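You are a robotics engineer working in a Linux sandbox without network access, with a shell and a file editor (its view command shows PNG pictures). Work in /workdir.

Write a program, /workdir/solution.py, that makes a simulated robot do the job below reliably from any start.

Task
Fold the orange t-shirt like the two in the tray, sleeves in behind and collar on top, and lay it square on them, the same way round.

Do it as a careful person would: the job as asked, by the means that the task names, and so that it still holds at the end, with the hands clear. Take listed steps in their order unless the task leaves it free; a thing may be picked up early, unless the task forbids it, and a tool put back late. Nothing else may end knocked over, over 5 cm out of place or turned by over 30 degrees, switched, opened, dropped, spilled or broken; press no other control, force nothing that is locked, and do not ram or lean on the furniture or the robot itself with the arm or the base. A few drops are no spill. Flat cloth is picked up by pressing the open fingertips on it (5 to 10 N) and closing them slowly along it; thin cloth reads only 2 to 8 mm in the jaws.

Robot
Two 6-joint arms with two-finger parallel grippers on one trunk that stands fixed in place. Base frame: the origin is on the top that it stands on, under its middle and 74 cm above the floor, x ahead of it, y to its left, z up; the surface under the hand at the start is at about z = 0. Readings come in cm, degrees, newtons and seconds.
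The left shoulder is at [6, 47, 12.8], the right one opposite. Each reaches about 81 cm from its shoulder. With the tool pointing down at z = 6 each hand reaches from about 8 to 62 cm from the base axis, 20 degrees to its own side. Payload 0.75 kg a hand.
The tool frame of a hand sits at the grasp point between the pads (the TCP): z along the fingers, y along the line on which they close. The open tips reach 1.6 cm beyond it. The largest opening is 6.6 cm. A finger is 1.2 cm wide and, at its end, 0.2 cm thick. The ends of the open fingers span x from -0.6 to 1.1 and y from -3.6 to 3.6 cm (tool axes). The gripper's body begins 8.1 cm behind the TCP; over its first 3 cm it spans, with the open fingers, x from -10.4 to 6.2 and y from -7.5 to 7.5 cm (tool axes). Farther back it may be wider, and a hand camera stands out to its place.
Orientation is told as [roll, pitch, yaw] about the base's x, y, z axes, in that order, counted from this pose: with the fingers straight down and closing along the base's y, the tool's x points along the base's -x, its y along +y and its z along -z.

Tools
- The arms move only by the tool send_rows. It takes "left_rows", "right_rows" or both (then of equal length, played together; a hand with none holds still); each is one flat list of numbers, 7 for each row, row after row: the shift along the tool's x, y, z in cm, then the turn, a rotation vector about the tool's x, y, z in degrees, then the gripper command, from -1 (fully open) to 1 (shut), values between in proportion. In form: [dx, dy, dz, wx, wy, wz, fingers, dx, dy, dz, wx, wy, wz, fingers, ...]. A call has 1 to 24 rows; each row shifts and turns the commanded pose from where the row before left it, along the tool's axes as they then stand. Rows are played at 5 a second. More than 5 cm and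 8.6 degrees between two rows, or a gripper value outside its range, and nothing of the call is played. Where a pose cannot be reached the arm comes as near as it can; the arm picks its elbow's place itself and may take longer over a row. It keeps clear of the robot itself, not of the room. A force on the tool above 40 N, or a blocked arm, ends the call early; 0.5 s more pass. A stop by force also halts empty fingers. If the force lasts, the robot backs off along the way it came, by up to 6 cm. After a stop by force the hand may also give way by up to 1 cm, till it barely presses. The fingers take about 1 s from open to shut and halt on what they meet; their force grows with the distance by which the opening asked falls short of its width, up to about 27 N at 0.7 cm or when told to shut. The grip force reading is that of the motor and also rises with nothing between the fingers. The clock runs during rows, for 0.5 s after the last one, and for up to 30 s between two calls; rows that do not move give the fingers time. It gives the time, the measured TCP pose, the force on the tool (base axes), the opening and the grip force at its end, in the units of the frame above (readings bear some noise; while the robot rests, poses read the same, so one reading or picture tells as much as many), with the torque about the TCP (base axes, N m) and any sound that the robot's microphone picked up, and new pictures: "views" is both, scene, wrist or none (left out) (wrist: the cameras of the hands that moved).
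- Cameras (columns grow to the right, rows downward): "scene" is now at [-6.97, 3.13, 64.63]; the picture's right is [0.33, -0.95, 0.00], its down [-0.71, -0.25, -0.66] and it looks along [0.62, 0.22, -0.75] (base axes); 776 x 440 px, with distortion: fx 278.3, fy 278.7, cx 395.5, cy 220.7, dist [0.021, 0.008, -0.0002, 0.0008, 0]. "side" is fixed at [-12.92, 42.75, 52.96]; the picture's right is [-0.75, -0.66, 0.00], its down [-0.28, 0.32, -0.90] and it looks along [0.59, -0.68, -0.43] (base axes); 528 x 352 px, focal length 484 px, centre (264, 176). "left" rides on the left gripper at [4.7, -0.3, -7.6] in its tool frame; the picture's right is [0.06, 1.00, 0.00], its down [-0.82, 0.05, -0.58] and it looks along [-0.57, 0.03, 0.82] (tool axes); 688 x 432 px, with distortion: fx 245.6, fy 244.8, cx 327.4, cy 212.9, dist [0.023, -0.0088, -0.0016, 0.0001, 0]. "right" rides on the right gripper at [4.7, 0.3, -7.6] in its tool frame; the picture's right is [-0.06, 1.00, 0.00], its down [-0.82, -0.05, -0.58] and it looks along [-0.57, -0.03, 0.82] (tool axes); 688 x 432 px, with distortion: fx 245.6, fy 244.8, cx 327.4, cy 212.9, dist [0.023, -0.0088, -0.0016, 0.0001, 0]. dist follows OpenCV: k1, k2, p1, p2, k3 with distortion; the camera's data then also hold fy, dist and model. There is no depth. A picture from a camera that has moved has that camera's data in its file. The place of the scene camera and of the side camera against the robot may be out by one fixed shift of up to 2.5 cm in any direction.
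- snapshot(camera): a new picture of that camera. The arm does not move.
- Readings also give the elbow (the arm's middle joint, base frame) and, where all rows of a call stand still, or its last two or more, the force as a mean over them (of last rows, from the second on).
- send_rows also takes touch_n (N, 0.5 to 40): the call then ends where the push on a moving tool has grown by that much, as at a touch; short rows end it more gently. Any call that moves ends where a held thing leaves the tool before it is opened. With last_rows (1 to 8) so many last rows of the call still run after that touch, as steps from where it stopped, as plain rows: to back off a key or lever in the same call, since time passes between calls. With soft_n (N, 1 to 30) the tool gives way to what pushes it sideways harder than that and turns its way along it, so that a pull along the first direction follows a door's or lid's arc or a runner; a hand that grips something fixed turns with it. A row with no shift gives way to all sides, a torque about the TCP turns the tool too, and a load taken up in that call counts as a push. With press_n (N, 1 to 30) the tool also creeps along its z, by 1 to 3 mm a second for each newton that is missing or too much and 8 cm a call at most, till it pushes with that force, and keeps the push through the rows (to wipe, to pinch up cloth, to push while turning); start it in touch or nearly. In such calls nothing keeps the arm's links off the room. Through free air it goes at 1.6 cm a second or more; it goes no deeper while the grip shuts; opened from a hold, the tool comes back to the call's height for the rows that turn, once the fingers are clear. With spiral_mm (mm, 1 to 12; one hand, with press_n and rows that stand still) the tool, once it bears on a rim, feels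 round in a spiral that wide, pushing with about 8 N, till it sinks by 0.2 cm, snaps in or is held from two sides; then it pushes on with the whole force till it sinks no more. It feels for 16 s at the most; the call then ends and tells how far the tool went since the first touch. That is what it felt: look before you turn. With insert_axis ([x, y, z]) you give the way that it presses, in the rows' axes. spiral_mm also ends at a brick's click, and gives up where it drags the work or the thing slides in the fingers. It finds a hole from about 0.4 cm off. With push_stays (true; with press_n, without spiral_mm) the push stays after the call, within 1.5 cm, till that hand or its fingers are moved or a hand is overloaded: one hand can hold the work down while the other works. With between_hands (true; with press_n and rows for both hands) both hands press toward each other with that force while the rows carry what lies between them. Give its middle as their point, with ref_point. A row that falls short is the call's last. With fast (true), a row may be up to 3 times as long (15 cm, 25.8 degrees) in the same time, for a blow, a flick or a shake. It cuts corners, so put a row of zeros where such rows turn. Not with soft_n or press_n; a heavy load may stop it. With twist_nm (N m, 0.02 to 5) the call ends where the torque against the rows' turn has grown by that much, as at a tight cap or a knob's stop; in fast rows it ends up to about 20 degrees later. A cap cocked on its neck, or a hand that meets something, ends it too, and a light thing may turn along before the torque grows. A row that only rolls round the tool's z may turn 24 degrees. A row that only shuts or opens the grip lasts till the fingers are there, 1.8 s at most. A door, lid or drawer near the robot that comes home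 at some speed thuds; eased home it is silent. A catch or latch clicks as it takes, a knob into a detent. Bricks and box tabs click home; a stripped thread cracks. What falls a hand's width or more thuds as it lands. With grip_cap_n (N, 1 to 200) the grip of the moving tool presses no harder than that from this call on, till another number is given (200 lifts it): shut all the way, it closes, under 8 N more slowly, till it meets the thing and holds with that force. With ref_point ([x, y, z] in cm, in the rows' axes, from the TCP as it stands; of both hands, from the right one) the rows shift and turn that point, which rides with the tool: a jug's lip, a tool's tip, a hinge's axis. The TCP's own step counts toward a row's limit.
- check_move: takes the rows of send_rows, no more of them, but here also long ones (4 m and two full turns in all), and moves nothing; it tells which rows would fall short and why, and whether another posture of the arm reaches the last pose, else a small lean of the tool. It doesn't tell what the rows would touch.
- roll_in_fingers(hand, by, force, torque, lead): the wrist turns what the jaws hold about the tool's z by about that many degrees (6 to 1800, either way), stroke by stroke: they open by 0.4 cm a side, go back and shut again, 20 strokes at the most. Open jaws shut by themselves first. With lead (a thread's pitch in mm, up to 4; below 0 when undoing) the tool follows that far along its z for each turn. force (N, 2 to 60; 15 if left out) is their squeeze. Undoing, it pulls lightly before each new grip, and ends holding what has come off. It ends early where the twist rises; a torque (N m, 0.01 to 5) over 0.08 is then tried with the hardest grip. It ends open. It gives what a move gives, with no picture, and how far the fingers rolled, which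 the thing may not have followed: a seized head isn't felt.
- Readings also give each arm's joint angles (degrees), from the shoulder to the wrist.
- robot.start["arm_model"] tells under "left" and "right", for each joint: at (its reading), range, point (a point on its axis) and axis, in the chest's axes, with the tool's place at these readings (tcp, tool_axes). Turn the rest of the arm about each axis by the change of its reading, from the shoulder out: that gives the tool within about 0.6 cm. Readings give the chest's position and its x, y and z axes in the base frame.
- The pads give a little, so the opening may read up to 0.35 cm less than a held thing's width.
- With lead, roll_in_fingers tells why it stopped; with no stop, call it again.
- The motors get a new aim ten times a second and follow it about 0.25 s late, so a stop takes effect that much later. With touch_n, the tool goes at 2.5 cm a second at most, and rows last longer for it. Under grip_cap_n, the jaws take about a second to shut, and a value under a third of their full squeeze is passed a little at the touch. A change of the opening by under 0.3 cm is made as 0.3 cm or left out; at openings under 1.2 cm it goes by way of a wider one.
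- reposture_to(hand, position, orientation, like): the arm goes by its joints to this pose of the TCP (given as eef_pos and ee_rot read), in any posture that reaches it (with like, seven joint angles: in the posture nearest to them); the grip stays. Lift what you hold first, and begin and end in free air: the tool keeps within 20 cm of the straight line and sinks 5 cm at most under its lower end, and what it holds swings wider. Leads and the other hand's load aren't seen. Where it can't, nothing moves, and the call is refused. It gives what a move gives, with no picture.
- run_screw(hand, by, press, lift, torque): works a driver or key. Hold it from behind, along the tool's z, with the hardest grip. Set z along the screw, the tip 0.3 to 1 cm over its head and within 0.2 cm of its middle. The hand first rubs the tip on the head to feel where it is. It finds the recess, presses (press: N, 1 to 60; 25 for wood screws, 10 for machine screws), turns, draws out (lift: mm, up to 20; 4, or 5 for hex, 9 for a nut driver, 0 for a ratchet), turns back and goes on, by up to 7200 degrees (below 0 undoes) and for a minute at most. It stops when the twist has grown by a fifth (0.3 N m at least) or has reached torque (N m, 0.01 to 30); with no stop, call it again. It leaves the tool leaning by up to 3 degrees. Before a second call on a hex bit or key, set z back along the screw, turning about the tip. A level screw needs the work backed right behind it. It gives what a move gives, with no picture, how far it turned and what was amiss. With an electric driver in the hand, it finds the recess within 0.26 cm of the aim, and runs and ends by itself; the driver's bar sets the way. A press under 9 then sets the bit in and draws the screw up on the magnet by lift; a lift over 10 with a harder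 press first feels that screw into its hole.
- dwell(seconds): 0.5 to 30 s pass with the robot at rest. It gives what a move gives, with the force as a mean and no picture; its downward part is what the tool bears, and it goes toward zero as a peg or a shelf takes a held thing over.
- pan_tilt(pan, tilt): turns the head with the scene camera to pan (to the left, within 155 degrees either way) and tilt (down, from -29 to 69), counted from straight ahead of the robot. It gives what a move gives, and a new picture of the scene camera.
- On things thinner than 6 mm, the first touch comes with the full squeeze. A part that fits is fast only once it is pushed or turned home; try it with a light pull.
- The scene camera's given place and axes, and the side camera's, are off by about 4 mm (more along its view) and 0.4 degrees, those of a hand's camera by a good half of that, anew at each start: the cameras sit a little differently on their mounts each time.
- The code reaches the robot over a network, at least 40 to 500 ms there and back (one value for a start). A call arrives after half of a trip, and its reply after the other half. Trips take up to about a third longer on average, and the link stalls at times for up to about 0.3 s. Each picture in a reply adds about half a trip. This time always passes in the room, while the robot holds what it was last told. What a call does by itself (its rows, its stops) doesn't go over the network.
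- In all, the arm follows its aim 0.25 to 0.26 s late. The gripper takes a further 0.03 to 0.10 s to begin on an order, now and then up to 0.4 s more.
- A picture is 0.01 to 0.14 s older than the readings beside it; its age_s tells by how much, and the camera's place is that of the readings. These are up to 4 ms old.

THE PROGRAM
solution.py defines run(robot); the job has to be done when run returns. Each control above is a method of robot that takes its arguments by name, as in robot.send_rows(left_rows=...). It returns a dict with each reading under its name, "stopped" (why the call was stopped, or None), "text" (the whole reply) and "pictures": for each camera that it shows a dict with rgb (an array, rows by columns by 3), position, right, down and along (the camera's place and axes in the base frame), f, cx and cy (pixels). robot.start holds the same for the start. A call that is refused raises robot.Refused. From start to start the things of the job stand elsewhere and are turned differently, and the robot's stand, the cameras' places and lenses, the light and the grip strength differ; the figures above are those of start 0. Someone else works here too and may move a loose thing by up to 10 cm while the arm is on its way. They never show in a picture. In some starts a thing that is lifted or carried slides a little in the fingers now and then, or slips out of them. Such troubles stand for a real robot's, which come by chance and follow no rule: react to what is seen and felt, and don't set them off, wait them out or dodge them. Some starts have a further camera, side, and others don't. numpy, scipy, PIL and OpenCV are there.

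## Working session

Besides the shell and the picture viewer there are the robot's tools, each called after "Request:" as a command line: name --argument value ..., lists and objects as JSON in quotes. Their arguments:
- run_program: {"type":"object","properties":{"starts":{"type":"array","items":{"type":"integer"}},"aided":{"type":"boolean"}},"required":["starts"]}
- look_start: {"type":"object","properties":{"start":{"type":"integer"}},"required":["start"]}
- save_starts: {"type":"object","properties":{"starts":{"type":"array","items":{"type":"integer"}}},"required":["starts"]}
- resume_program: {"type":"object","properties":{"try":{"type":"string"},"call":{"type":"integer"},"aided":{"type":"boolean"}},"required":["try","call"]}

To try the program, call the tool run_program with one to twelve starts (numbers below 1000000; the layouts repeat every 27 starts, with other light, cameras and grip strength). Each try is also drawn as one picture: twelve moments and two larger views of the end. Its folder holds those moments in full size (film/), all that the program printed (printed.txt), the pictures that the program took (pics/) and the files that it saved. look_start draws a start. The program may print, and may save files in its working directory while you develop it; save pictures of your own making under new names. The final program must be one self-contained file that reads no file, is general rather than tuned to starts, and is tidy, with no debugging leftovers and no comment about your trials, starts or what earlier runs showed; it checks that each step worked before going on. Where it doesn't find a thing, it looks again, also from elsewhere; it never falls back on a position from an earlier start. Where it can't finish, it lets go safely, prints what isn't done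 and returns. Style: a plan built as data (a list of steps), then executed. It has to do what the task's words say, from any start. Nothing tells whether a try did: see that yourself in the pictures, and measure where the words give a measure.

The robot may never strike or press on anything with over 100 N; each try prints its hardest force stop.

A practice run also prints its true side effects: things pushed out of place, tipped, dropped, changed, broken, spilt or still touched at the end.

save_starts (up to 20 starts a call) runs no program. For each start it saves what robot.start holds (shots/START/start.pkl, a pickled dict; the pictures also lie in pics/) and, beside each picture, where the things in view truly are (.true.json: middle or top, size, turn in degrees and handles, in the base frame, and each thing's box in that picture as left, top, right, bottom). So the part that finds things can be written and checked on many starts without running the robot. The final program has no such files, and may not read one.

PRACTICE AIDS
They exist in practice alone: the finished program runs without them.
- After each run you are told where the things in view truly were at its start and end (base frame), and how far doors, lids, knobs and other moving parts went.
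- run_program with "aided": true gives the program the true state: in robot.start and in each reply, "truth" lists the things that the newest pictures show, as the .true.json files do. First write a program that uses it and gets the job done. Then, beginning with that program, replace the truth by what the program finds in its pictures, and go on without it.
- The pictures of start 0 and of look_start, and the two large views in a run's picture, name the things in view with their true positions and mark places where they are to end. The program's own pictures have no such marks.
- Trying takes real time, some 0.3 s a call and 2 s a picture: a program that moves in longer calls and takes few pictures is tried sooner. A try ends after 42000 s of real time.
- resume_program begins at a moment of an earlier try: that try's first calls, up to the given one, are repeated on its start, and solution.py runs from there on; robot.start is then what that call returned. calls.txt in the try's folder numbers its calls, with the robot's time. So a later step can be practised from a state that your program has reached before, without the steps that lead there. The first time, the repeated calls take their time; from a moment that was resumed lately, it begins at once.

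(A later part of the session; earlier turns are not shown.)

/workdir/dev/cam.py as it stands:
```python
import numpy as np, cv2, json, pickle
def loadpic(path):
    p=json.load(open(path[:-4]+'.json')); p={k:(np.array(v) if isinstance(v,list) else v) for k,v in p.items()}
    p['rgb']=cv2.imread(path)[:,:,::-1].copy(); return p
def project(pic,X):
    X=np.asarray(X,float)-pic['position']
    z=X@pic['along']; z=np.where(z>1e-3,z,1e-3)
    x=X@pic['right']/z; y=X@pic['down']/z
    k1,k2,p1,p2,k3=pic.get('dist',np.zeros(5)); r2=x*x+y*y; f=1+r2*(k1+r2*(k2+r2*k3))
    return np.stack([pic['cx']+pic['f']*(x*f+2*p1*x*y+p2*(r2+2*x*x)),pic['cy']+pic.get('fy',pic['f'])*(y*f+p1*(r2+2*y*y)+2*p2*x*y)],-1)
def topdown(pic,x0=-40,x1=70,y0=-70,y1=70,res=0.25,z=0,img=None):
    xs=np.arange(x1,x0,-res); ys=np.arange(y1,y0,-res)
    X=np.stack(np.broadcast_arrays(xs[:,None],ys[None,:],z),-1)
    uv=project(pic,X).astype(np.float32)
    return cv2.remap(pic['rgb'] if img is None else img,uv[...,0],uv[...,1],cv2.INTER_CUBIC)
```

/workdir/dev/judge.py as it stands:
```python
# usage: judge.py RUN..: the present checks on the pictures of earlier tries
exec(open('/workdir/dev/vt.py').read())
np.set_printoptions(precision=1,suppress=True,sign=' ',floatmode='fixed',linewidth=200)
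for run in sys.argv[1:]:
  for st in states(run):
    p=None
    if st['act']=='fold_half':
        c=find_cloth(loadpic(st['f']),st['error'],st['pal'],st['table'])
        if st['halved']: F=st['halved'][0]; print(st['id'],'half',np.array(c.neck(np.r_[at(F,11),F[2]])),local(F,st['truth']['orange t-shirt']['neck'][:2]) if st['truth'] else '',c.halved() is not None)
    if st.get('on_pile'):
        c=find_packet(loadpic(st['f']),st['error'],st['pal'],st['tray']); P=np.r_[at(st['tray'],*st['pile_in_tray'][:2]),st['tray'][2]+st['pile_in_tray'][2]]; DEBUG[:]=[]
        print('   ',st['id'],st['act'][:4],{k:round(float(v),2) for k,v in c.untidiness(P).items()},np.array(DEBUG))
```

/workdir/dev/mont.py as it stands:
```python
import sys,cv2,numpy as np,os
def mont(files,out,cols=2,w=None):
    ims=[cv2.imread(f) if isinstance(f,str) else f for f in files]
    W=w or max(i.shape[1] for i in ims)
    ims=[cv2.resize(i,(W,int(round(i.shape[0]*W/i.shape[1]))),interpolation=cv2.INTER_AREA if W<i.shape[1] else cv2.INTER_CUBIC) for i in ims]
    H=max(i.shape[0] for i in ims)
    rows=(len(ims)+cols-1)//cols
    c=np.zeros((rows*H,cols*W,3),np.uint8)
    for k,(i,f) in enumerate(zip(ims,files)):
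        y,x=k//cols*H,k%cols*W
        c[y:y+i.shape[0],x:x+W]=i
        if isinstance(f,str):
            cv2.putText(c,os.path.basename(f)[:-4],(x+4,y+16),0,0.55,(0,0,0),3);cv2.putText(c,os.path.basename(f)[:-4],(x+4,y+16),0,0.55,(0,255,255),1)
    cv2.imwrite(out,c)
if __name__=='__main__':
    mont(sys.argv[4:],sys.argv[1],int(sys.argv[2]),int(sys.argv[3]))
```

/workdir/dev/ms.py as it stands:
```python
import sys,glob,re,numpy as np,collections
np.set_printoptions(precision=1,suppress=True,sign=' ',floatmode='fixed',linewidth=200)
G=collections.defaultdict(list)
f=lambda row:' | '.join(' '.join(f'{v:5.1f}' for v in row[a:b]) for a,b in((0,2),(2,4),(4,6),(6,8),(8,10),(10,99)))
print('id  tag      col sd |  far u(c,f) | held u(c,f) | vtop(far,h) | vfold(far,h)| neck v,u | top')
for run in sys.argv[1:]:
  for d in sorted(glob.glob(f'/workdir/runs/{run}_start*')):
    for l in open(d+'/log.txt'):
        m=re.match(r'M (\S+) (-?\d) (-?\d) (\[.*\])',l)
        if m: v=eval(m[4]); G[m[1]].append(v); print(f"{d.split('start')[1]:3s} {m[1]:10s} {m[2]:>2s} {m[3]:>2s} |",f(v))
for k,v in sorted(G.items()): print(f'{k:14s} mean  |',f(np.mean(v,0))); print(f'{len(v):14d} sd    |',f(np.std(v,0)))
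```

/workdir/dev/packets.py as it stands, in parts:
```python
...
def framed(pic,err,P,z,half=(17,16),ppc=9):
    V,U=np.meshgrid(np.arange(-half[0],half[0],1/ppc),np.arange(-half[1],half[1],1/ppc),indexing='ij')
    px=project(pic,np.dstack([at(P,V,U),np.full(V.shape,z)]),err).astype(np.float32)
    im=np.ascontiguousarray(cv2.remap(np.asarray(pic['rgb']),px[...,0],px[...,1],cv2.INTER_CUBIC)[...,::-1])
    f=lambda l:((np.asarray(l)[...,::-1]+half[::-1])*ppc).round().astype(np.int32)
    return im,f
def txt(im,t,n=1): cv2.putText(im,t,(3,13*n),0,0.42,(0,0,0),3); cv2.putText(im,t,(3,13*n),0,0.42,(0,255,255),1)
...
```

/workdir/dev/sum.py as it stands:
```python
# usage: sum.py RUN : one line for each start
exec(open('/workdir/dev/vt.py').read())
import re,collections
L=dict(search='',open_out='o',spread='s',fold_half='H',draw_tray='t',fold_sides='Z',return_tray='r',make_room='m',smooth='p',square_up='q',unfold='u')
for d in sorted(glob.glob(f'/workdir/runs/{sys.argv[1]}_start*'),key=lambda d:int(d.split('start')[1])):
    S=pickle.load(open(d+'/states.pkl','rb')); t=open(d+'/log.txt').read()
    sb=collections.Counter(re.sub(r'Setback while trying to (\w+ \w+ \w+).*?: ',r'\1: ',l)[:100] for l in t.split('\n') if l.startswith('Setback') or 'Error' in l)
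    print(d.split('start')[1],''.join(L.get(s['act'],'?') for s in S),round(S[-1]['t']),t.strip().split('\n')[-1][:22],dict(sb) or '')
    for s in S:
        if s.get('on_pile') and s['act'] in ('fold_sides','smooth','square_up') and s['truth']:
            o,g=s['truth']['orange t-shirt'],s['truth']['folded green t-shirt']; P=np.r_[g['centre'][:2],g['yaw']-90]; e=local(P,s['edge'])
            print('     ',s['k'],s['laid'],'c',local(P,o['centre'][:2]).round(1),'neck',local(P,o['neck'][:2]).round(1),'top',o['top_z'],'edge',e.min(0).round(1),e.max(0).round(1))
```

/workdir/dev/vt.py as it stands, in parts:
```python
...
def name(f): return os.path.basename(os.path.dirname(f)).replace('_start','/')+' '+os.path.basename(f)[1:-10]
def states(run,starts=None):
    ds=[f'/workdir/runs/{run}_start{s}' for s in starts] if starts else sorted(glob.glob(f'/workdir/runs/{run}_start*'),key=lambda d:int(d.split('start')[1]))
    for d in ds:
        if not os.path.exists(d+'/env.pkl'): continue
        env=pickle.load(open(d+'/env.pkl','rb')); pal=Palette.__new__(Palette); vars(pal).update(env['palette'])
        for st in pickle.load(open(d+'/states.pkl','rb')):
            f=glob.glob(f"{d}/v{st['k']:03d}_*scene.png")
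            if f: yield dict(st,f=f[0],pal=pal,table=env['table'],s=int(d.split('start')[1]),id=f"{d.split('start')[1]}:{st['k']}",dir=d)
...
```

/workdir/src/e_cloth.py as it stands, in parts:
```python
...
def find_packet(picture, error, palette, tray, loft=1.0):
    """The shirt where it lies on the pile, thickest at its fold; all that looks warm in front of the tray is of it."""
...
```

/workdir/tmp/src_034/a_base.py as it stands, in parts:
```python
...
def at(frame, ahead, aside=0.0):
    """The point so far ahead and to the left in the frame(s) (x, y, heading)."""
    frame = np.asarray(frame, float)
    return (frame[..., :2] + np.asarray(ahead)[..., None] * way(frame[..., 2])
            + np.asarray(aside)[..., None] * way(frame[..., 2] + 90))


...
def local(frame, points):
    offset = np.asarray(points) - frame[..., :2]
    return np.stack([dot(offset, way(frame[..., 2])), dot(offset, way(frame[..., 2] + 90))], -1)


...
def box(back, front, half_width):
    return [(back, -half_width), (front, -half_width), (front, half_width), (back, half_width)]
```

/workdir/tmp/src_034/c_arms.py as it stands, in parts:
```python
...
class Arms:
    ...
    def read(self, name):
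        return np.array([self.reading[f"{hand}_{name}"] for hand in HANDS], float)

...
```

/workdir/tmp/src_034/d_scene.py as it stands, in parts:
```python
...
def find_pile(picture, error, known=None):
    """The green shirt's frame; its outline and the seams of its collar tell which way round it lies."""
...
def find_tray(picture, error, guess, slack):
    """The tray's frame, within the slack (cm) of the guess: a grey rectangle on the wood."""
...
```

Request:
run_program --starts '[95,96,98,100,101,103,104,105,106,107,111,121]' --aided true

```text
start 95: the program ran to its end; ended at 161 s after 62 calls; force stops 0; side effects: none; picture: runs/038_start95/film.png
truly, at the start (base frame, cm): orange t-shirt middle [29.4, -11.2, 3.4], its own corners (two of the hem, then the upper outer ends) [[32.0, -7.0, 0.1], [30.7, -13.5, 0.1], [30.5, -20.6, 0.1], [27.0, -3.6, 0.1]], the middle of its top edge [30.0, -14.5, 6.2], 18% lying open; folded green t-shirt middle [29.8, 31.5, 3.5], turned 107.0 degrees; folded blue t-shirt middle [28.9, 30.2, 1.4], turned 105.0 degrees; ironing tray middle [30.6, 31.2, 0.7], turned 106.0 degrees
truly, at the end (base frame, cm): orange t-shirt middle [30.0, 30.6, 5.7], its own corners (two of the hem, then the upper outer ends) [[21.7, 24.8, 5.0], [20.5, 30.5, 4.7], [32.1, 29.6, 5.2], [27.8, 31.3, 6.0]], the middle of its top edge [19.3, 27.3, 5.7], 29% lying open; folded green t-shirt middle [30.4, 30.4, 3.5], turned 108.0 degrees; folded blue t-shirt middle [29.5, 29.3, 1.4], turned 106.0 degrees; ironing tray middle [31.2, 30.2, 0.7], turned 107.0 degrees

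start 96: the program ran to its end; ended at 148 s after 58 calls; force stops 0; side effects: none; picture: runs/038_start96/film.png
truly, at the start (base frame, cm): orange t-shirt middle [33.1, -7.6, 3.4], its own corners (two of the hem, then the upper outer ends) [[34.1, -2.7, 0.1], [35.1, -9.3, 0.1], [37.4, -16.0, 0.1], [28.2, -1.3, 0.1]], the middle of its top edge [34.8, -10.4, 6.2], 18% lying open; folded green t-shirt middle [29.7, 30.1, 3.5], turned 84.0 degrees; folded blue t-shirt middle [28.7, 30.4, 1.4], turned 81.0 degrees; ironing tray middle [30.3, 29.6, 0.7], turned 82.0 degrees
truly, at the end (base frame, cm): orange t-shirt middle [32.5, 30.5, 5.7], its own corners (two of the hem, then the upper outer ends) [[21.6, 27.9, 4.8], [25.5, 32.2, 4.8], [31.0, 28.4, 4.7], [32.1, 34.4, 5.6]], the middle of its top edge [20.9, 31.7, 4.7], 29% lying open; folded green t-shirt middle [30.6, 30.2, 3.5], turned 82.0 degrees; folded blue t-shirt middle [29.6, 30.4, 1.4], turned 79.0 degrees; ironing tray middle [31.2, 29.7, 0.7], turned 81.0 degrees

start 98: the program ran to its end; ended at 498 s after 183 calls; force stops 0; side effects: none; picture: runs/038_start98/film.png
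truly, at the start (base frame, cm): orange t-shirt middle [37.2, -8.1, 3.4], its own corners (two of the hem, then the upper outer ends) [[37.2, -3.0, 0.1], [39.5, -9.3, 0.1], [43.3, -15.3, 0.1], [31.1, -3.0, 0.1]], the middle of its top edge [39.5, -10.5, 6.2], 18% lying open; folded green t-shirt middle [38.5, 32.0, 3.5], turned 96.0 degrees; folded blue t-shirt middle [37.3, 31.3, 1.4], turned 94.0 degrees; ironing tray middle [39.2, 31.6, 0.7], turned 95.0 degrees
truly, at the end (base frame, cm): orange t-shirt middle [18.4, -4.0, 0.9], its own corners (two of the hem, then the upper outer ends) [[31.8, 13.4, 0.2], [39.4, -10.2, 0.2], [11.2, -27.3, 0.5], [9.3, 10.4, 1.0]], the middle of its top edge [18.7, -9.8, 0.6], 65% lying open; folded green t-shirt middle [38.5, 29.2, 3.5], turned 104.0 degrees; folded blue t-shirt middle [37.5, 27.9, 1.4], turned 102.0 degrees; ironing tray middle [39.3, 28.9, 0.7], turned 103.0 degrees

start 100: the program ran to its end; ended at 495 s after 179 calls; force stops 0; side effects: none; picture: runs/038_start100/film.png
truly, at the start (base frame, cm): orange t-shirt middle [32.4, -3.8, 3.4], its own corners (two of the hem, then the upper outer ends) [[33.3, 1.2, 0.1], [34.5, -5.4, 0.1], [37.0, -12.0, 0.1], [27.3, 2.3, 0.1]], the middle of its top edge [34.2, -6.6, 6.2], 18% lying open; folded green t-shirt middle [37.4, 36.4, 3.5], turned 89.0 degrees; folded blue t-shirt middle [36.3, 36.7, 1.4], turned 86.0 degrees; ironing tray middle [38.0, 35.9, 0.7], turned 88.0 degrees
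truly, at the end (base frame, cm): orange t-shirt middle [29.2, -10.3, 1.1], its own corners (two of the hem, then the upper outer ends) [[29.8, -7.4, 0.2], [35.1, -24.8, 0.2], [23.4, -31.1, 0.7], [31.2, 16.5, 1.4]], the middle of its top edge [34.5, -8.5, 2.7], 47% lying open; folded green t-shirt middle [38.5, 35.6, 3.5], turned 95.0 degrees; folded blue t-shirt middle [37.5, 35.3, 1.4], turned 92.0 degrees; ironing tray middle [39.1, 35.1, 0.7], turned 94.0 degrees

start 101: the program ran to its end; ended at 499 s after 179 calls; force stops 1, the hardest at 49 N; side effects: none; picture: runs/038_start101/film.png
truly, at the start (base frame, cm): orange t-shirt middle [26.4, -1.1, 3.4], its own corners (two of the hem, then the upper outer ends) [[26.6, 3.9, 0.1], [28.7, -2.4, 0.1], [32.0, -8.6, 0.1], [20.6, 4.3, 0.1]], the middle of its top edge [28.6, -3.6, 6.2], 18% lying open; folded green t-shirt middle [35.1, 37.6, 3.5], turned 80.0 degrees; folded blue t-shirt middle [34.2, 38.0, 1.4], turned 78.0 degrees; ironing tray middle [35.7, 37.0, 0.7], turned 79.0 degrees
truly, at the end (base frame, cm): orange t-shirt middle [27.7, -0.7, 0.3], its own corners (two of the hem, then the upper outer ends) [[6.1, 14.6, 2.0], [6.2, -14.9, 1.6], [38.7, -24.1, 1.1], [39.0, 23.1, 0.7]], the middle of its top edge [47.3, -0.8, 0.4], 98% lying open; folded green t-shirt middle [35.8, 37.1, 3.5], turned 83.0 degrees; folded blue t-shirt middle [34.8, 37.2, 1.4], turned 80.0 degrees; ironing tray middle [36.3, 36.5, 0.7], turned 81.0 degrees

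start 103: the program ran to its end; ended at 494 s after 189 calls; force stops 0; side effects: none; picture: runs/038_start103/film.png
truly, at the start (base frame, cm): orange t-shirt middle [30.0, -5.0, 3.4], its own corners (two of the hem, then the upper outer ends) [[33.8, -1.7, 0.1], [30.7, -7.6, 0.1], [28.5, -14.3, 0.1], [29.9, 2.9, 0.1]], the middle of its top edge [29.7, -8.3, 6.2], 18% lying open; folded green t-shirt middle [37.9, 32.7, 3.5], turned 100.0 degrees; folded blue t-shirt middle [36.8, 31.7, 1.4], turned 97.0 degrees; ironing tray middle [38.7, 32.4, 0.7], turned 99.0 degrees
truly, at the end (base frame, cm): orange t-shirt middle [30.9, 0.5, 0.8], its own corners (two of the hem, then the upper outer ends) [[52.9, -14.7, 1.6], [50.5, 13.9, 0.7], [16.6, 12.4, 1.9], [21.4, -13.8, 0.2]], the middle of its top edge [13.1, 1.7, 0.7], 80% lying open; folded green t-shirt middle [38.3, 31.5, 3.5], turned 101.0 degrees; folded blue t-shirt middle [37.3, 30.5, 1.4], turned 98.0 degrees; ironing tray middle [39.1, 31.2, 0.7], turned 99.0 degrees

start 104: the program ran to its end; ended at 556 s after 211 calls; force stops 0; side effects: wash tray was pushed out of place; picture: runs/038_start104/film.png
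truly, at the start (base frame, cm): orange t-shirt middle [23.1, -1.7, 3.4], its own corners (two of the hem, then the upper outer ends) [[25.4, 2.9, 0.1], [24.6, -3.8, 0.1], [25.1, -10.9, 0.1], [20.0, 5.7, 0.1]], the middle of its top edge [24.0, -4.8, 6.2], 18% lying open; folded green t-shirt middle [32.7, 32.8, 3.5], turned 74.0 degrees; folded blue t-shirt middle [31.7, 33.1, 1.4], turned 71.0 degrees; ironing tray middle [33.2, 32.2, 0.7], turned 72.0 degrees
truly, at the end (base frame, cm): orange t-shirt middle [30.4, 18.5, 4.8], its own corners (two of the hem, then the upper outer ends) [[35.7, 4.4, 0.2], [25.8, 13.3, 4.7], [31.6, 15.7, 4.9], [37.0, 13.3, 1.4]], the middle of its top edge [22.7, 10.6, 2.9], 35% lying open; folded green t-shirt middle [30.3, 21.5, 3.5], turned 150.0 degrees; folded blue t-shirt middle [30.6, 20.5, 1.4], turned 147.0 degrees; ironing tray middle [31.0, 21.8, 0.7], turned 149.0 degrees

start 105: the program ran to its end; ended at 291 s after 119 calls; force stops 0; side effects: none; picture: runs/038_start105/film.png
truly, at the start (base frame, cm): orange t-shirt middle [35.6, 0.0, 3.4], its own corners (two of the hem, then the upper outer ends) [[36.3, 4.9, 0.1], [37.7, -1.6, 0.1], [40.6, -8.0, 0.1], [30.3, 5.8, 0.1]], the middle of its top edge [37.6, -2.7, 6.2], 18% lying open; folded green t-shirt middle [36.5, 41.2, 3.5], turned 106.0 degrees; folded blue t-shirt middle [35.5, 39.9, 1.4], turned 103.0 degrees; ironing tray middle [37.3, 41.0, 0.7], turned 104.0 degrees
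truly, at the end (base frame, cm): orange t-shirt middle [37.5, 37.6, 4.8], its own corners (two of the hem, then the upper outer ends) [[33.1, 23.4, 0.9], [29.9, 37.0, 5.3], [33.9, 34.3, 4.8], [36.6, 29.3, 3.7]], the middle of its top edge [26.5, 35.1, 3.0], 36% lying open; folded green t-shirt middle [38.0, 39.7, 3.5], turned 106.0 degrees; folded blue t-shirt middle [37.0, 38.4, 1.4], turned 103.0 degrees; ironing tray middle [38.7, 39.3, 0.7], turned 105.0 degrees

start 106: the program ran to its end; ended at 504 s after 189 calls; force stops 0; side effects: wash tray was pushed out of place; picture: runs/038_start106/film.png
truly, at the start (base frame, cm): orange t-shirt middle [33.0, 1.2, 3.4], its own corners (two of the hem, then the upper outer ends) [[36.1, 5.2, 0.1], [34.0, -1.2, 0.1], [33.1, -8.2, 0.1], [31.4, 9.0, 0.1]], the middle of its top edge [33.2, -2.1, 6.2], 18% lying open; folded green t-shirt middle [33.1, 45.3, 3.5], turned 91.0 degrees; folded blue t-shirt middle [32.1, 45.0, 1.4], turned 88.0 degrees; ironing tray middle [33.8, 44.8, 0.7], turned 90.0 degrees
truly, at the end (base frame, cm): orange t-shirt middle [30.8, 22.7, 5.6], its own corners (two of the hem, then the upper outer ends) [[28.6, 16.7, 4.7], [21.6, 18.4, 5.0], [30.3, 17.0, 5.8], [31.8, 21.9, 4.6]], the middle of its top edge [24.3, 12.5, 4.8], 31% lying open; folded green t-shirt middle [31.4, 21.5, 3.5], turned 152.0 degrees; folded blue t-shirt middle [31.8, 20.6, 1.4], turned 150.0 degrees; ironing tray middle [32.1, 21.6, 0.7], turned 151.0 degrees

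start 107: the program ran to its end; ended at 489 s after 194 calls; force stops 1, the hardest at 47 N; side effects: wash tray was pushed out of place; picture: runs/038_start107/film.png
truly, at the start (base frame, cm): orange t-shirt middle [15.1, 15.2, 3.4], its own corners (two of the hem, then the upper outer ends) [[11.4, 11.8, 0.1], [14.5, 17.7, 0.1], [16.5, 24.5, 0.1], [15.4, 7.2, 0.1]], the middle of its top edge [15.4, 18.5, 6.2], 18% lying open; folded green t-shirt middle [8.0, -23.8, 3.5], turned -92.0 degrees; folded blue t-shirt middle [9.0, -23.4, 1.4], turned -94.0 degrees; ironing tray middle [7.3, -23.3, 0.7], turned -93.0 degrees
truly, at the end (base frame, cm): orange t-shirt middle [14.9, 4.4, 1.4], its own corners (two of the hem, then the upper outer ends) [[11.2, 15.2, 3.4], [22.5, -3.2, 2.1], [22.2, -9.2, 0.7], [22.4, 16.9, 2.6]], the middle of its top edge [11.6, 13.9, 3.2], 32% lying open; folded green t-shirt middle [33.9, -32.0, 3.5], turned -99.0 degrees; folded blue t-shirt middle [34.9, -32.2, 1.4], turned -101.0 degrees; ironing tray middle [33.4, -31.1, 0.7], turned -99.0 degrees

start 111: the program ran to its end; ended at 295 s after 118 calls; force stops 0; side effects: wash tray was pushed out of place; picture: runs/038_start111/film.png
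truly, at the start (base frame, cm): orange t-shirt middle [7.7, -22.7, 3.4], its own corners (two of the hem, then the upper outer ends) [[11.5, -19.4, 0.1], [8.3, -25.2, 0.1], [6.1, -32.0, 0.1], [7.5, -14.8, 0.1]], the middle of its top edge [7.4, -26.0, 6.2], 18% lying open
truly, at the end (base frame, cm): orange t-shirt middle [11.4, 22.9, 7.3], its own corners (two of the hem, then the upper outer ends) [[11.3, 20.1, 8.9], [16.0, 15.0, 4.7], [18.2, 24.0, 4.7], [16.1, 15.7, 5.5]], the middle of its top edge [2.6, 21.1, 4.6], 17% lying open; folded green t-shirt middle [16.9, 22.8, 3.5], turned 150.0 degrees; folded blue t-shirt middle [17.2, 21.1, 1.4], turned 144.0 degrees; ironing tray middle [20.5, 22.1, 0.7], turned 141.0 degrees

start 121: the program ran to its end; ended at 337 s after 120 calls; force stops 0; side effects: none; picture: runs/038_start121/film.png
truly, at the start (base frame, cm): orange t-shirt middle [37.4, -10.7, 3.4], its own corners (two of the hem, then the upper outer ends) [[33.8, -7.2, 0.1], [39.9, -9.9, 0.1], [46.8, -11.6, 0.1], [29.5, -11.4, 0.1]], the middle of its top edge [40.7, -10.8, 6.2], 18% lying open; folded green t-shirt middle [13.1, 22.6, 3.5], turned 136.0 degrees; folded blue t-shirt middle [12.7, 21.5, 1.4], turned 134.0 degrees; ironing tray middle [14.0, 22.7, 0.7], turned 135.0 degrees
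truly, at the end (base frame, cm): orange t-shirt middle [14.8, 22.3, 5.7], its own corners (two of the hem, then the upper outer ends) [[9.3, 14.8, 4.7], [6.6, 16.5, 4.7], [16.4, 20.0, 4.7], [11.0, 25.0, 5.5]], the middle of its top edge [7.2, 14.3, 5.0], 27% lying open; folded green t-shirt middle [14.0, 21.9, 3.5], turned 136.0 degrees; folded blue t-shirt middle [13.6, 20.8, 1.4], turned 134.0 degrees; ironing tray middle [14.8, 22.0, 0.7], turned 135.0 degrees
```

```bash
cd /workdir && ls runs | tail -40 | tr '\n' ' ' && python3 dev/sum.py 038 && python3 dev/ms.py 038
```

```text
032_start65 032_start72 032_start75 032_start76 033_start57 033_start58 033_start59 033_start62 033_start66 033_start67 033_start68 033_start70 033_start73 033_start78 033_start79 033_start80 034_start81 034_start82 034_start83 034_start85 034_start86 034_start87 034_start88 034_start89 034_start90 034_start91 034_start93 034_start94 038_start100 038_start101 038_start103 038_start104 038_start105 038_start106 038_start107 038_start111 038_start121 038_start95 038_start96 038_start98 95 osHtZr 161 The shirt lies folded  
      55 True c [-0.3  0.3] neck [-11.5   0.6] top 8.1 edge [-12.5 -10. ] [10.7 10.7]
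96 osHtZr 148 The shirt lies folded  
      51 True c [1.9 0.5] neck [-9.8  0.2] top 8.0 edge [-11.  -10.2] [12.4 10.8]
98 osHtZmooooooosoosso 498 TIME UP {'spread the shirt: stopped in row 14 (left hand): the held thing left the tool; the commanded pose is': 1}
      58 False c [ 0.1 -0.2] neck [-11.    1.5] top 7.5 edge [-12.5 -10.9] [12.6 10. ]
100 ossHtZmoosooosooo 495 TIME UP 
      80 False c [-1.  -1.5] neck [-12.1  -0. ] top 7.7 edge [-13.8 -13.5] [10.3 10.1]
101 ossoHtZmoooooossos 499 TIME UP {'spread the shirt: a hand fell short of its place': 2, 'open the shirt: stopped in row 1 (right hand): the force on the tool passed its limit at 49 N (the r': 1}
      81 False c [ 1.6 -0.3] neck [-10.1  -0.5] top 8.4 edge [-11.2 -11.1] [14.1 10. ]
103 osHtZmooosHtZmooos 494 TIME UP 
      55 False c [0. 0.] neck [-10.8  -1.4] top 8.1 edge [-12.9 -11.5] [10.4 10.9]
      146 False c [-0.1 -0.3] neck [-10.6   0.4] top 7.7 edge [-12.4 -11.5] [11.2 11.5]
104 osHtZrooosoossoHtZ 556 TIME UP {'spread the shirt: stopped in row 3 (right hand): the held thing left the tool; the commanded pose is': 1}
      59 True c [ 1.5 -0.1] neck [-9.4  0. ] top 8.5 edge [-10.9  -9.2] [12.1 10.6]
      211 False c [-2.5 -1.6] neck [-13.2   1.1] top 7.6 edge [-15.5 -13.3] [ 8.3 10.6]
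105 ossosHtZm 282 Not done: find the shi 
      99 False c [-1.  -1.8] neck [-12.3  -1.1] top 7.2 edge [-14.8 -13.7] [10. 10.]
106 osHtZmooooooossHtZ 504 TIME UP {'open the shirt: a hand has no hold on the shirt': 1, 'open the shirt: stopped in row 1 (right hand): the held thing left the tool; the commanded pose is n': 1}
      68 False c [ 2.3 -0.3] neck [-8.4  0.5] top 7.9 edge [-10.4 -10.3] [13.  11.3]
      189 False c [0.8 1.1] neck [-11.3   2. ] top 7.9 edge [-12.   -9.4] [11.9 12.1]
107 ossHtttZmoosHtZmoo 489 TIME UP {'draw the tray: stopped in row 2 (right hand): the force on the tool passed its limit at 47 N (the re': 1, 'draw the tray: a hand fell short of its place': 1}
      89 False c [-1.1 -0.6] neck [-12.2  -0.1] top 8.8 edge [-12.8 -11.5] [9.4 9.5]
      168 False c [3.4 0.3] neck [-8.7  2.7] top 8.0 edge [-11.1 -10.5] [14.6 11.2]
111 mosossHttZZZZZrrrrrr 295 Not done: fold the sle {"draw the tray: a finger has come down on the tray's rim or the pile": 1, 'fold the sleeves: a hand fell short of its place': 15, 'put the tray: a hand fell short of its place': 18}
121 ossoooosHtZr 337 The shirt lies folded  {'open the shirt: a hand has no hold on the shirt': 1}
      113 True c [ 0.9 -0.3] neck [-10.3  -0.4] top 7.9 edge [-11.9  -9.7] [11.8 10. ]
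id  tag      col sd |  far u(c,f) | held u(c,f) | vtop(far,h) | vfold(far,h)| neck v,u | top
100 fin        -1  1 | -15.5 -12.7 |   9.3   9.5 |  -8.1 -12.2 |  11.2   7.8 | -12.1  -0.0 |   7.7
101 fin        -1 -1 |  -9.5  -8.5 |   9.9   9.4 |  -8.9  -9.1 |  11.8  10.4 | -10.1   0.5 |   8.4
103 fin        -1 -1 | -10.4  -9.7 |  11.1   9.8 | -10.6  -8.8 |   7.1  10.4 | -10.8   1.4 |   8.1
103 fin        -1  1 | -10.5  -9.5 |  10.9   9.3 | -10.3  -9.0 |   9.3   9.9 | -10.6   0.4 |   7.7
104 fin         1  1 |  -7.9  -7.4 |   8.8   8.6 |  -9.1  -8.6 |   9.9  11.1 |  -9.4  -0.0 |   8.5
104 fin        -1  1 | -13.2 -13.3 |   9.0   9.2 | -12.1 -13.5 |   7.3   7.5 | -13.2   1.1 |   7.6
105 fin        -1  1 | -14.1 -12.7 |   8.7   9.4 |  -9.2 -12.8 |  10.7   7.8 | -12.3  -1.1 |   7.2
106 fin         1 -1 | -10.3  -8.5 |   8.2   8.7 |  -8.5  -7.4 |  12.6  12.4 |  -8.4   0.5 |   7.9
106 fin        -1  1 |  -7.1  -9.2 |  11.9   9.8 | -10.1  -9.2 |   9.4  10.6 | -11.3   2.0 |   7.9
107 fin         1  1 |  -8.6  -6.7 |  11.0   8.6 | -11.5 -10.9 |   8.9   8.2 | -12.2   0.1 |   8.8
107 fin        -1 -1 |  -7.2  -9.1 |   9.3   8.9 |  -8.8  -7.1 |  13.7  11.2 |  -8.7  -2.7 |   8.0
121 fin        -1 -1 |  -8.9  -8.4 |   9.1   9.1 |  -9.9  -9.3 |   9.9  11.0 | -10.3   0.4 |   7.9
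95  fin        -1 -1 |  -9.2  -6.8 |   9.2   7.8 | -10.6 -10.1 |  10.1  10.2 | -11.5  -0.6 |   8.1
96  fin         1  1 | -10.0  -8.4 |   8.6   8.8 |  -8.9  -8.6 |  11.9  11.7 |  -9.8  -0.2 |   8.0
98  fin        -1 -1 | -10.0  -6.9 |   9.6   8.8 | -10.2 -10.1 |  11.1   9.6 | -11.0  -1.5 |   7.5
fin            mean  | -10.2  -9.2 |   9.6   9.0 |  -9.8  -9.8 |  10.3  10.0 | -10.8   0.0 |   8.0
            15 sd    |   2.3   2.1 |   1.1   0.5 |   1.1   1.8 |   1.8   1.5 |   1.3   1.1 |   0.4
```

```bash
cd /workdir && python3 dev/judge.py 038 && python3 dev/packets.py 038
```

```text
95:26 half [ 0.5  0.2] [ 1.3  0.5] True
    95:55 fold {'place': 0.66, 'shape': 0.85} [ 0.6  0.1 -1.4  1.0  1.4  0.5 -1.7  0.2  0.2]
    95:62 retu {'place': 0.77, 'shape': 0.83} [ 0.6 -0.4 -1.7  0.8  1.3  1.5 -1.9  0.5  0.3]
96:27 half [-1.0  0.2] [ 0.9 -1.0] True
    96:51 fold {'place': 0.36, 'shape': 0.62} [ 0.8 -0.4  0.1 -0.1  1.1  0.8 -0.9  0.2  0.2]
    96:58 retu {'place': 0.25, 'shape': 0.97} [ 0.6 -0.4 -0.4 -0.1  1.3  1.8 -1.0  0.0  0.3]
98:28 half [ 0.0  0.2] [ 2.1 -0.1] True
    98:58 fold {'place': 0.32, 'shape': 1.11} [ 0.1  0.6 -0.7  0.6  1.6  2.0 -1.4  1.8  0.2]
    98:65 make {'place': 0.37, 'shape': 1.65} [ 0.3  0.1  0.6  0.4  2.8  2.2 -1.7  1.5  0.3]
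100:34 half [ 0.2  0.1] [ 1.1 -0.0] True
    100:80 fold {'place': 1.16, 'shape': 2.09} [ 0.3  2.6 -2.2  2.4  3.6  1.0 -2.2  0.2  0.2]
    100:88 make {'place': 2.44, 'shape': 4.0} [ 0.8  5.3 -2.4  2.9  6.8  1.5 -2.7  0.0  0.2]
101:55 half [-1.0  0.3] [ 0.7 -1.3] True
    101:81 fold {'place': 0.36, 'shape': 1.65} [ 0.1  0.8  0.6 -0.2  2.8  2.2 -1.0 -0.2  0.3]
    101:88 make {'place': inf, 'shape': inf} []
103:26 half [ 0.2  0.1] [ 1.0  0.1] True
    103:55 fold {'place': 0.77, 'shape': 1.2} [ 1.1  0.8 -1.7  0.7  2.0  1.4 -1.9 -1.2  0.3]
    103:62 make {'place': 0.84, 'shape': 0.91} [ 1.1  1.1 -1.2  0.6  1.6  0.9 -1.7 -0.8  0.3]
103:106 half [ 0.2  0.2] [ 1.5  0.2] True
    103:146 fold {'place': 1.04, 'shape': 1.06} [ 1.3  1.3 -1.7  0.4  1.8  1.1 -1.9  0.8  0.3]
    103:153 make {'place': 1.04, 'shape': 1.35} [ 1.1  1.6 -1.2  0.1  2.3  1.2 -1.7  0.8  0.3]
104:27 half [-0.2  0.2] [ 1.3 -0.6] True
    104:59 fold {'place': 0.2, 'shape': 0.53} [ 0.1 -0.4  0.1 -0.2  0.8  0.8 -1.7  0.5  0.2]
    104:66 retu {'place': inf, 'shape': inf} []
104:160 half [-0.5  0.2] [ 0.3 -0.3] True
    104:211 fold {'place': 1.68, 'shape': 3.03} [ 0.8  3.3 -3.7  3.6  4.6  1.0 -9.7  2.0  0.3]
105:55 half [-0.5  0.3] [ 0.4 -0.1] True
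    105:99 fold {'place': 1.33, 'shape': 2.24} [ 0.1  2.6 -2.2  2.9  3.8  1.2 -2.4 -0.2  0.2]
106:26 half [ 1.0  0.2] [ 1.9 -0.0] True
    106:68 fold {'place': 0.49, 'shape': 0.97} [-0.2  0.3  1.1 -1.1  1.6  1.8 -2.0  0.8  0.2]
    106:75 make {'place': 0.59, 'shape': 1.11} [-0.4  0.6  1.3 -1.3  1.6  2.0 -2.8  0.5  0.4]
106:155 half [-0.2  0.3] [ 0.3  0.0] True
    106:189 fold {'place': 0.82, 'shape': 1.5} [ 1.8 -0.4 -0.4  0.1  2.6  0.8 -1.4  2.0  0.4]
107:36 half [ 0.2  0.1] [ 1.1  0.4] True
    107:89 fold {'place': 1.23, 'shape': 1.18} [-0.2  0.1 -2.7  1.8  2.0  1.0 -3.2 -0.5  0.2]
    107:96 make {'place': 1.57, 'shape': 1.16} [-0.2  0.3 -3.4  0.9  1.7  1.0 -3.7  0.2  0.2]
107:132 half [ 0.0  0.5] [-0.2  0.3] True
    107:168 fold {'place': 0.25, 'shape': 1.35} [ 0.1  0.3  0.6 -0.5  2.3  1.8 -2.3  1.2  0.4]
    107:175 make {'place': 0.48, 'shape': 1.35} [ 0.1 -0.4  1.1 -0.2  2.3  1.6 -2.3  2.8  0.5]
111:61 half [ 1.0  0.1] [ 0.4  0.9] True
121:82 half [-0.8  0.2] [ 0.9 -0.3] True
    121:113 fold {'place': 0.43, 'shape': 0.56} [ 0.3 -0.2 -0.9  0.2  0.8  1.0 -0.9 -0.2  0.2]
    121:120 retu {'place': 0.32, 'shape': 0.46} [-0.7  0.3 -0.7  0.2  0.8  0.6 -1.2 -0.2  0.2]
27
```

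View /workdir/tmp/m.png

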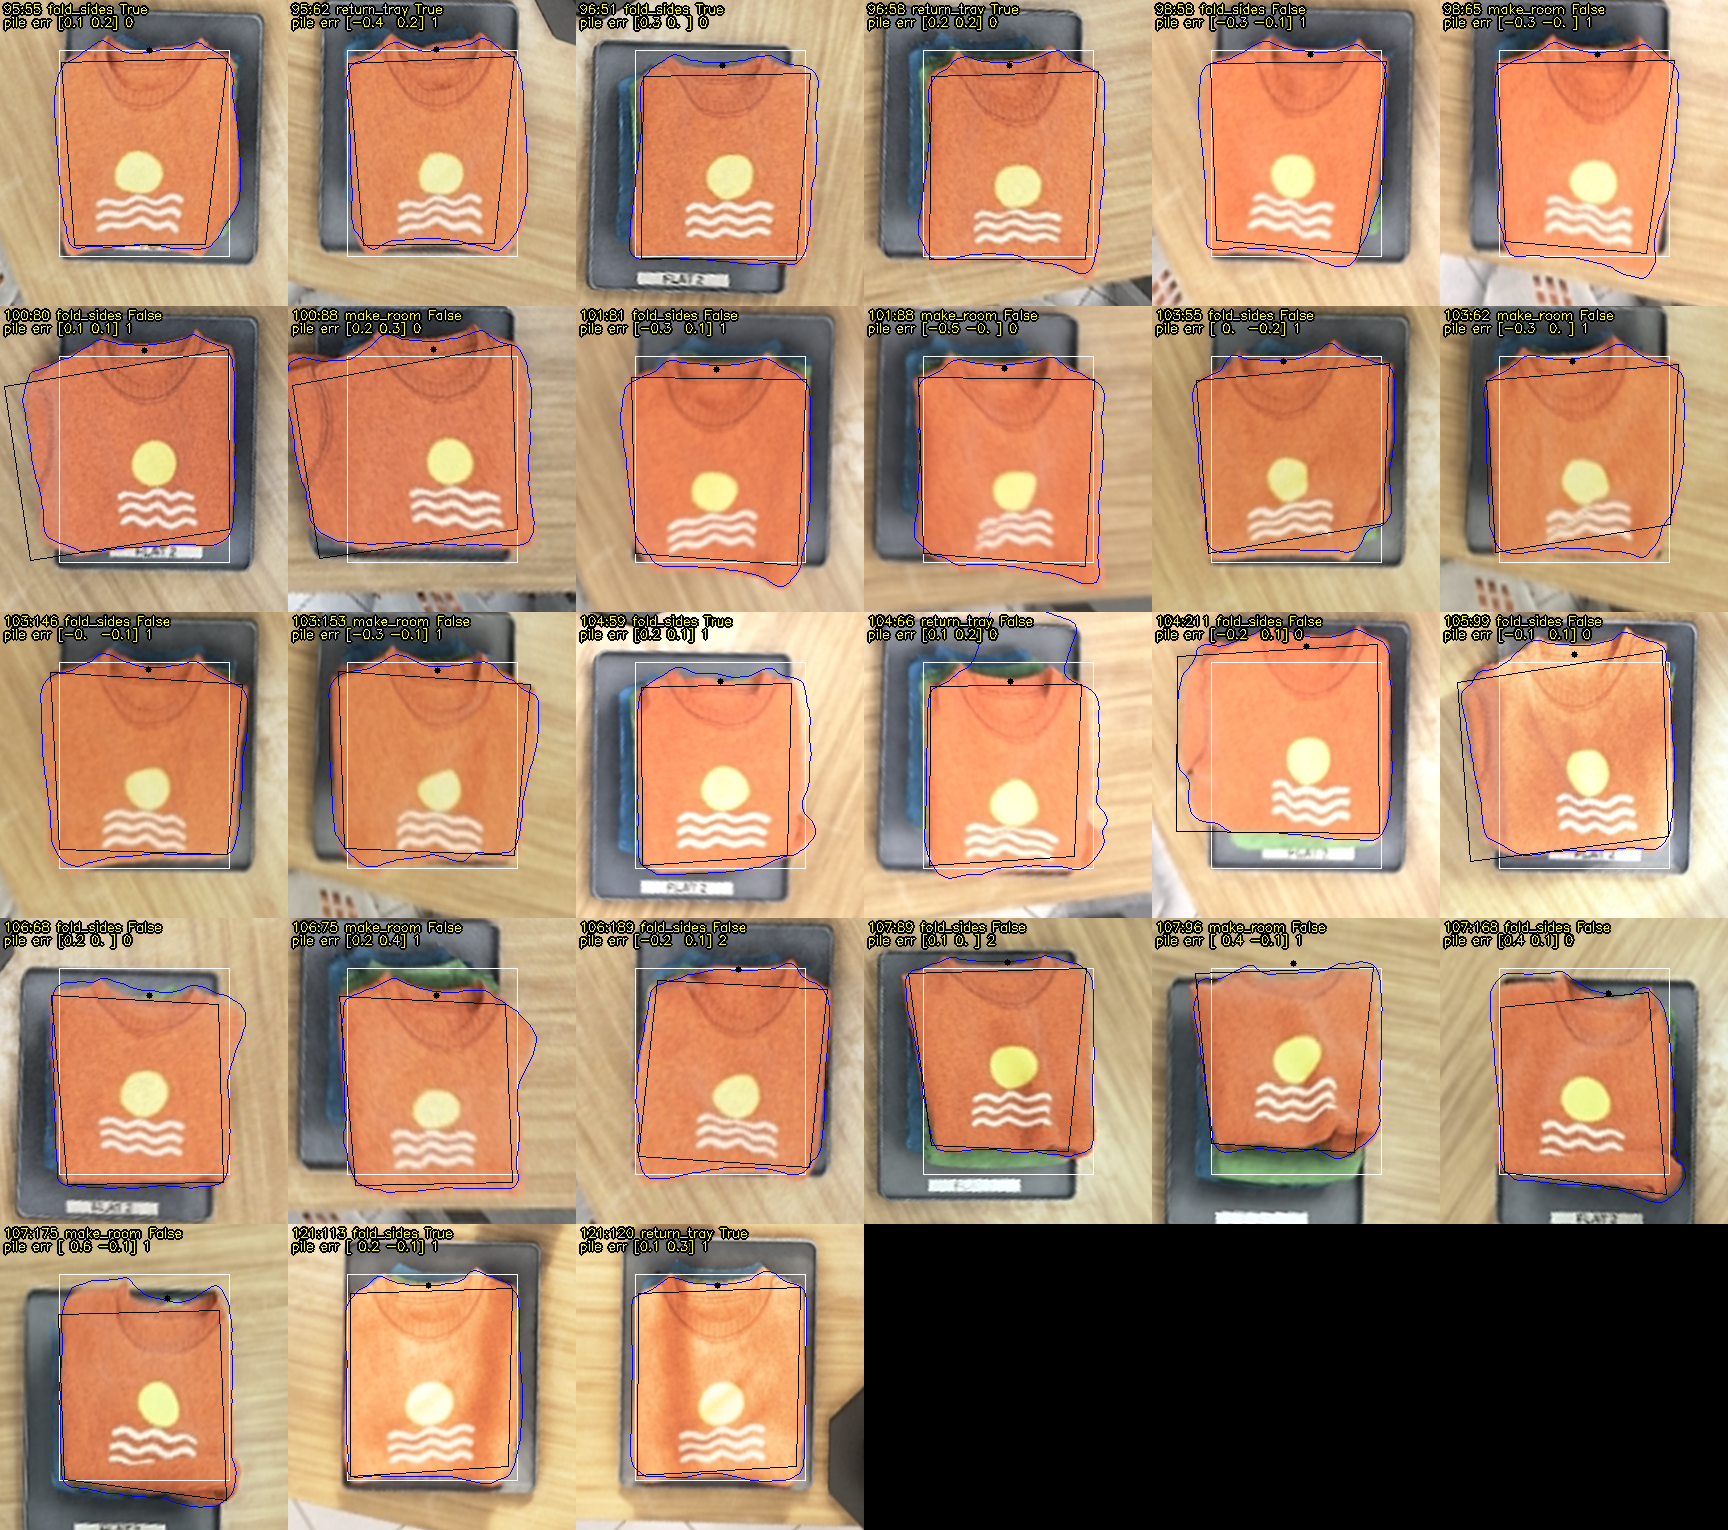

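```bash
cd /workdir && for s in 95 96 98 100 101 103 104 105 106 107 121; do echo == $s; grep -h "^LAY" runs/038_start$s/log.txt; done
```

```text
== 95
LAY -1 -1 [0.0, 0.0, 0.0] [-0.9, -0.4, 1.3]
LAY -1 -1 [1.2, 1.8, -0.9] [0.2, 0.0, -0.6]
== 96
LAY 1 1 [0.0, 0.0, 0.0] [0.4, -0.5, -0.0]
== 98
LAY -1 -1 [0.0, 0.0, 0.0] [0.9, -0.6, 1.3]
LAY -1 -1 [-1.2, 3.1, -0.9] [-0.3, -0.4, -0.2]
== 100
LAY 1 -1 [0.0, 0.0, 0.0] [-3.3, 3.2, 3.0]
LAY 1 -1 [4.3, -15.0, -2.1] [-0.8, 1.4, 0.4]
LAY 1 -1 [5.0, -15.0, -2.3] [0.5, 1.7, 0.1]
LAY 1 -1 [4.4, -15.0, -2.4] [-2.1, 2.0, 0.3]
LAY 1 -1 [5.0, -15.0, -2.5] [-0.1, 1.3, -0.0]
== 101
LAY -1 -1 [0.0, 0.0, 0.0] [0.1, -0.1, 0.2]
== 103
LAY -1 -1 [0.0, 0.0, 0.0] [-1.1, -0.8, 0.0]
LAY -1 -1 [1.4, 4.2, -0.0] [0.6, -0.1, -0.5]
LAY 1 -1 [0.0, 0.0, 0.0] [-2.7, 1.7, 0.9]
LAY 1 -1 [3.5, -8.6, -0.6] [-0.5, 1.5, -0.2]
LAY 1 -1 [4.2, -15.0, -0.5] [1.4, -0.7, -0.1]
LAY 1 -1 [2.3, -11.5, -0.4] [0.1, 0.5, -0.0]
== 104
LAY 1 1 [0.0, 0.0, 0.0] [0.7, -0.1, 1.0]
LAY 1 1 [-0.9, 0.6, -0.7] [0.2, -0.3, -0.0]
LAY 1 -1 [0.0, 0.0, 0.0] [-3.1, 3.1, 2.8]
LAY 1 -1 [4.0, -15.0, -1.9] [-0.4, 3.1, 2.0]
LAY 1 -1 [4.6, -15.0, -2.5] [-2.0, 1.5, 1.6]
LAY 1 -1 [5.0, -15.0, -2.5] [-2.4, 1.2, 1.6]
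LAY 1 -1 [5.0, -15.0, -2.5] [-2.3, 0.9, 1.7]
LAY 1 -1 [5.0, -15.0, -2.5] [-1.8, 1.2, 1.6]
== 105
LAY 1 -1 [0.0, 0.0, 0.0] [-4.0, 2.8, 3.0]
LAY 1 -1 [5.0, -14.0, -2.1] [-0.0, 1.1, 0.8]
LAY 1 -1 [5.0, -15.0, -2.5] [0.1, 1.3, 0.8]
LAY 1 -1 [4.9, -15.0, -2.5] [0.1, 1.3, 0.7]
LAY 1 -1 [4.8, -15.0, -2.5] [-0.2, 1.2, 0.7]
== 106
LAY -1 1 [0.0, 0.0, 0.0] [-0.2, -0.4, -1.6]
LAY -1 1 [0.3, 1.8, 1.1] [1.1, -0.3, 0.4]
LAY -1 1 [-1.2, 3.4, 0.8] [-0.8, 0.1, -0.9]
LAY -1 1 [-0.1, 2.9, 1.4] [0.5, -0.0, 0.6]
LAY 1 -1 [0.0, 0.0, 0.0] [-2.0, 0.1, 1.1]
LAY 1 -1 [2.6, -0.3, -0.8] [0.2, -0.1, 0.7]
LAY 1 -1 [2.3, 0.2, -1.3] [-0.4, 0.2, -0.8]
== 107
LAY 1 1 [0.0, 0.0, 0.0] [-2.0, 0.1, 2.9]
LAY 1 1 [2.6, -0.7, -2.0] [0.7, -0.4, 0.3]
LAY 1 1 [1.6, 1.0, -2.2] [1.1, 0.2, 0.1]
LAY 1 1 [0.2, 0.2, -2.3] [-0.2, -0.1, -0.1]
LAY -1 -1 [0.0, 0.0, 0.0] [-1.4, -0.0, -0.7]
LAY -1 -1 [1.8, 0.2, 0.5] [0.8, 0.6, -0.7]
LAY -1 -1 [0.7, -3.0, 1.0] [0.3, 0.3, -0.2]
== 121
LAY -1 -1 [0.0, 0.0, 0.0] [-0.1, -0.8, 0.1]
LAY -1 -1 [0.1, 3.9, -0.1] [0.1, -0.0, -0.1]
```

```bash
cd /workdir && cat > dev/lays2.py <<'EOF'
# usage: lays2.py RUN starts: every lay of the shirt with what is measured on it
exec(open('/workdir/dev/vt.py').read())
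from packets import framed,txt
ims=[]
for st in states(sys.argv[1],sys.argv[2:]):
    if st['act']!='fold_sides': continue
    rec={k:r for k,t,r in pickle.load(open(st['dir']+'/rec.pkl','rb'))}
    for f in [x for x in sorted(glob.glob(st['dir']+'/v*lay_square*scene.png')) if st['k0']<int(os.path.basename(x)[1:4])<=st['k']][:3]:
        pic=loadpic(f); k=int(os.path.basename(f)[1:4])
        pile=find_pile(pic,st['error'],st['tray']); tr=find_tray(pic,st['error'],*((st['tray'],10.4) if pile is None else (pile,3.2)))
        P=np.r_[at(st['tray'],*st['pile_in_tray'][:2]),st['tray'][2]+st['pile_in_tray'][2]]
        im,g=framed(pic,st['error'],P,6.4,(19,19),7); cv2.polylines(im,[g(box(-11.45,11.45,9.45))],True,(255,255,255),1); txt(im,name(f)[:12])
        txt(im,'tray '+str(None if tr is None else (tr-st['tray']).round(1)),2)
        c=find_packet(pic,st['error'],st['pal'],st['tray'] if tr is None else tr,1.8)
        cv2.polylines(im,[g(local(P,c.edge))],True,(255,0,0),1)
        o=[t for t in rec[k].get('truth') or [] if t['name']=='orange t-shirt']
        if o and 'corners' in o[0]: cv2.polylines(im,[g(local(P,np.array(o[0]['corners'])[:,:2]))],True,(0,0,0),1)
        ims.append(im)
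mont(ims,'/workdir/tmp/m.png',6)
EOF
python3 dev/lays2.py 038 100 103 104 105 106
```

```text
(no output)
```

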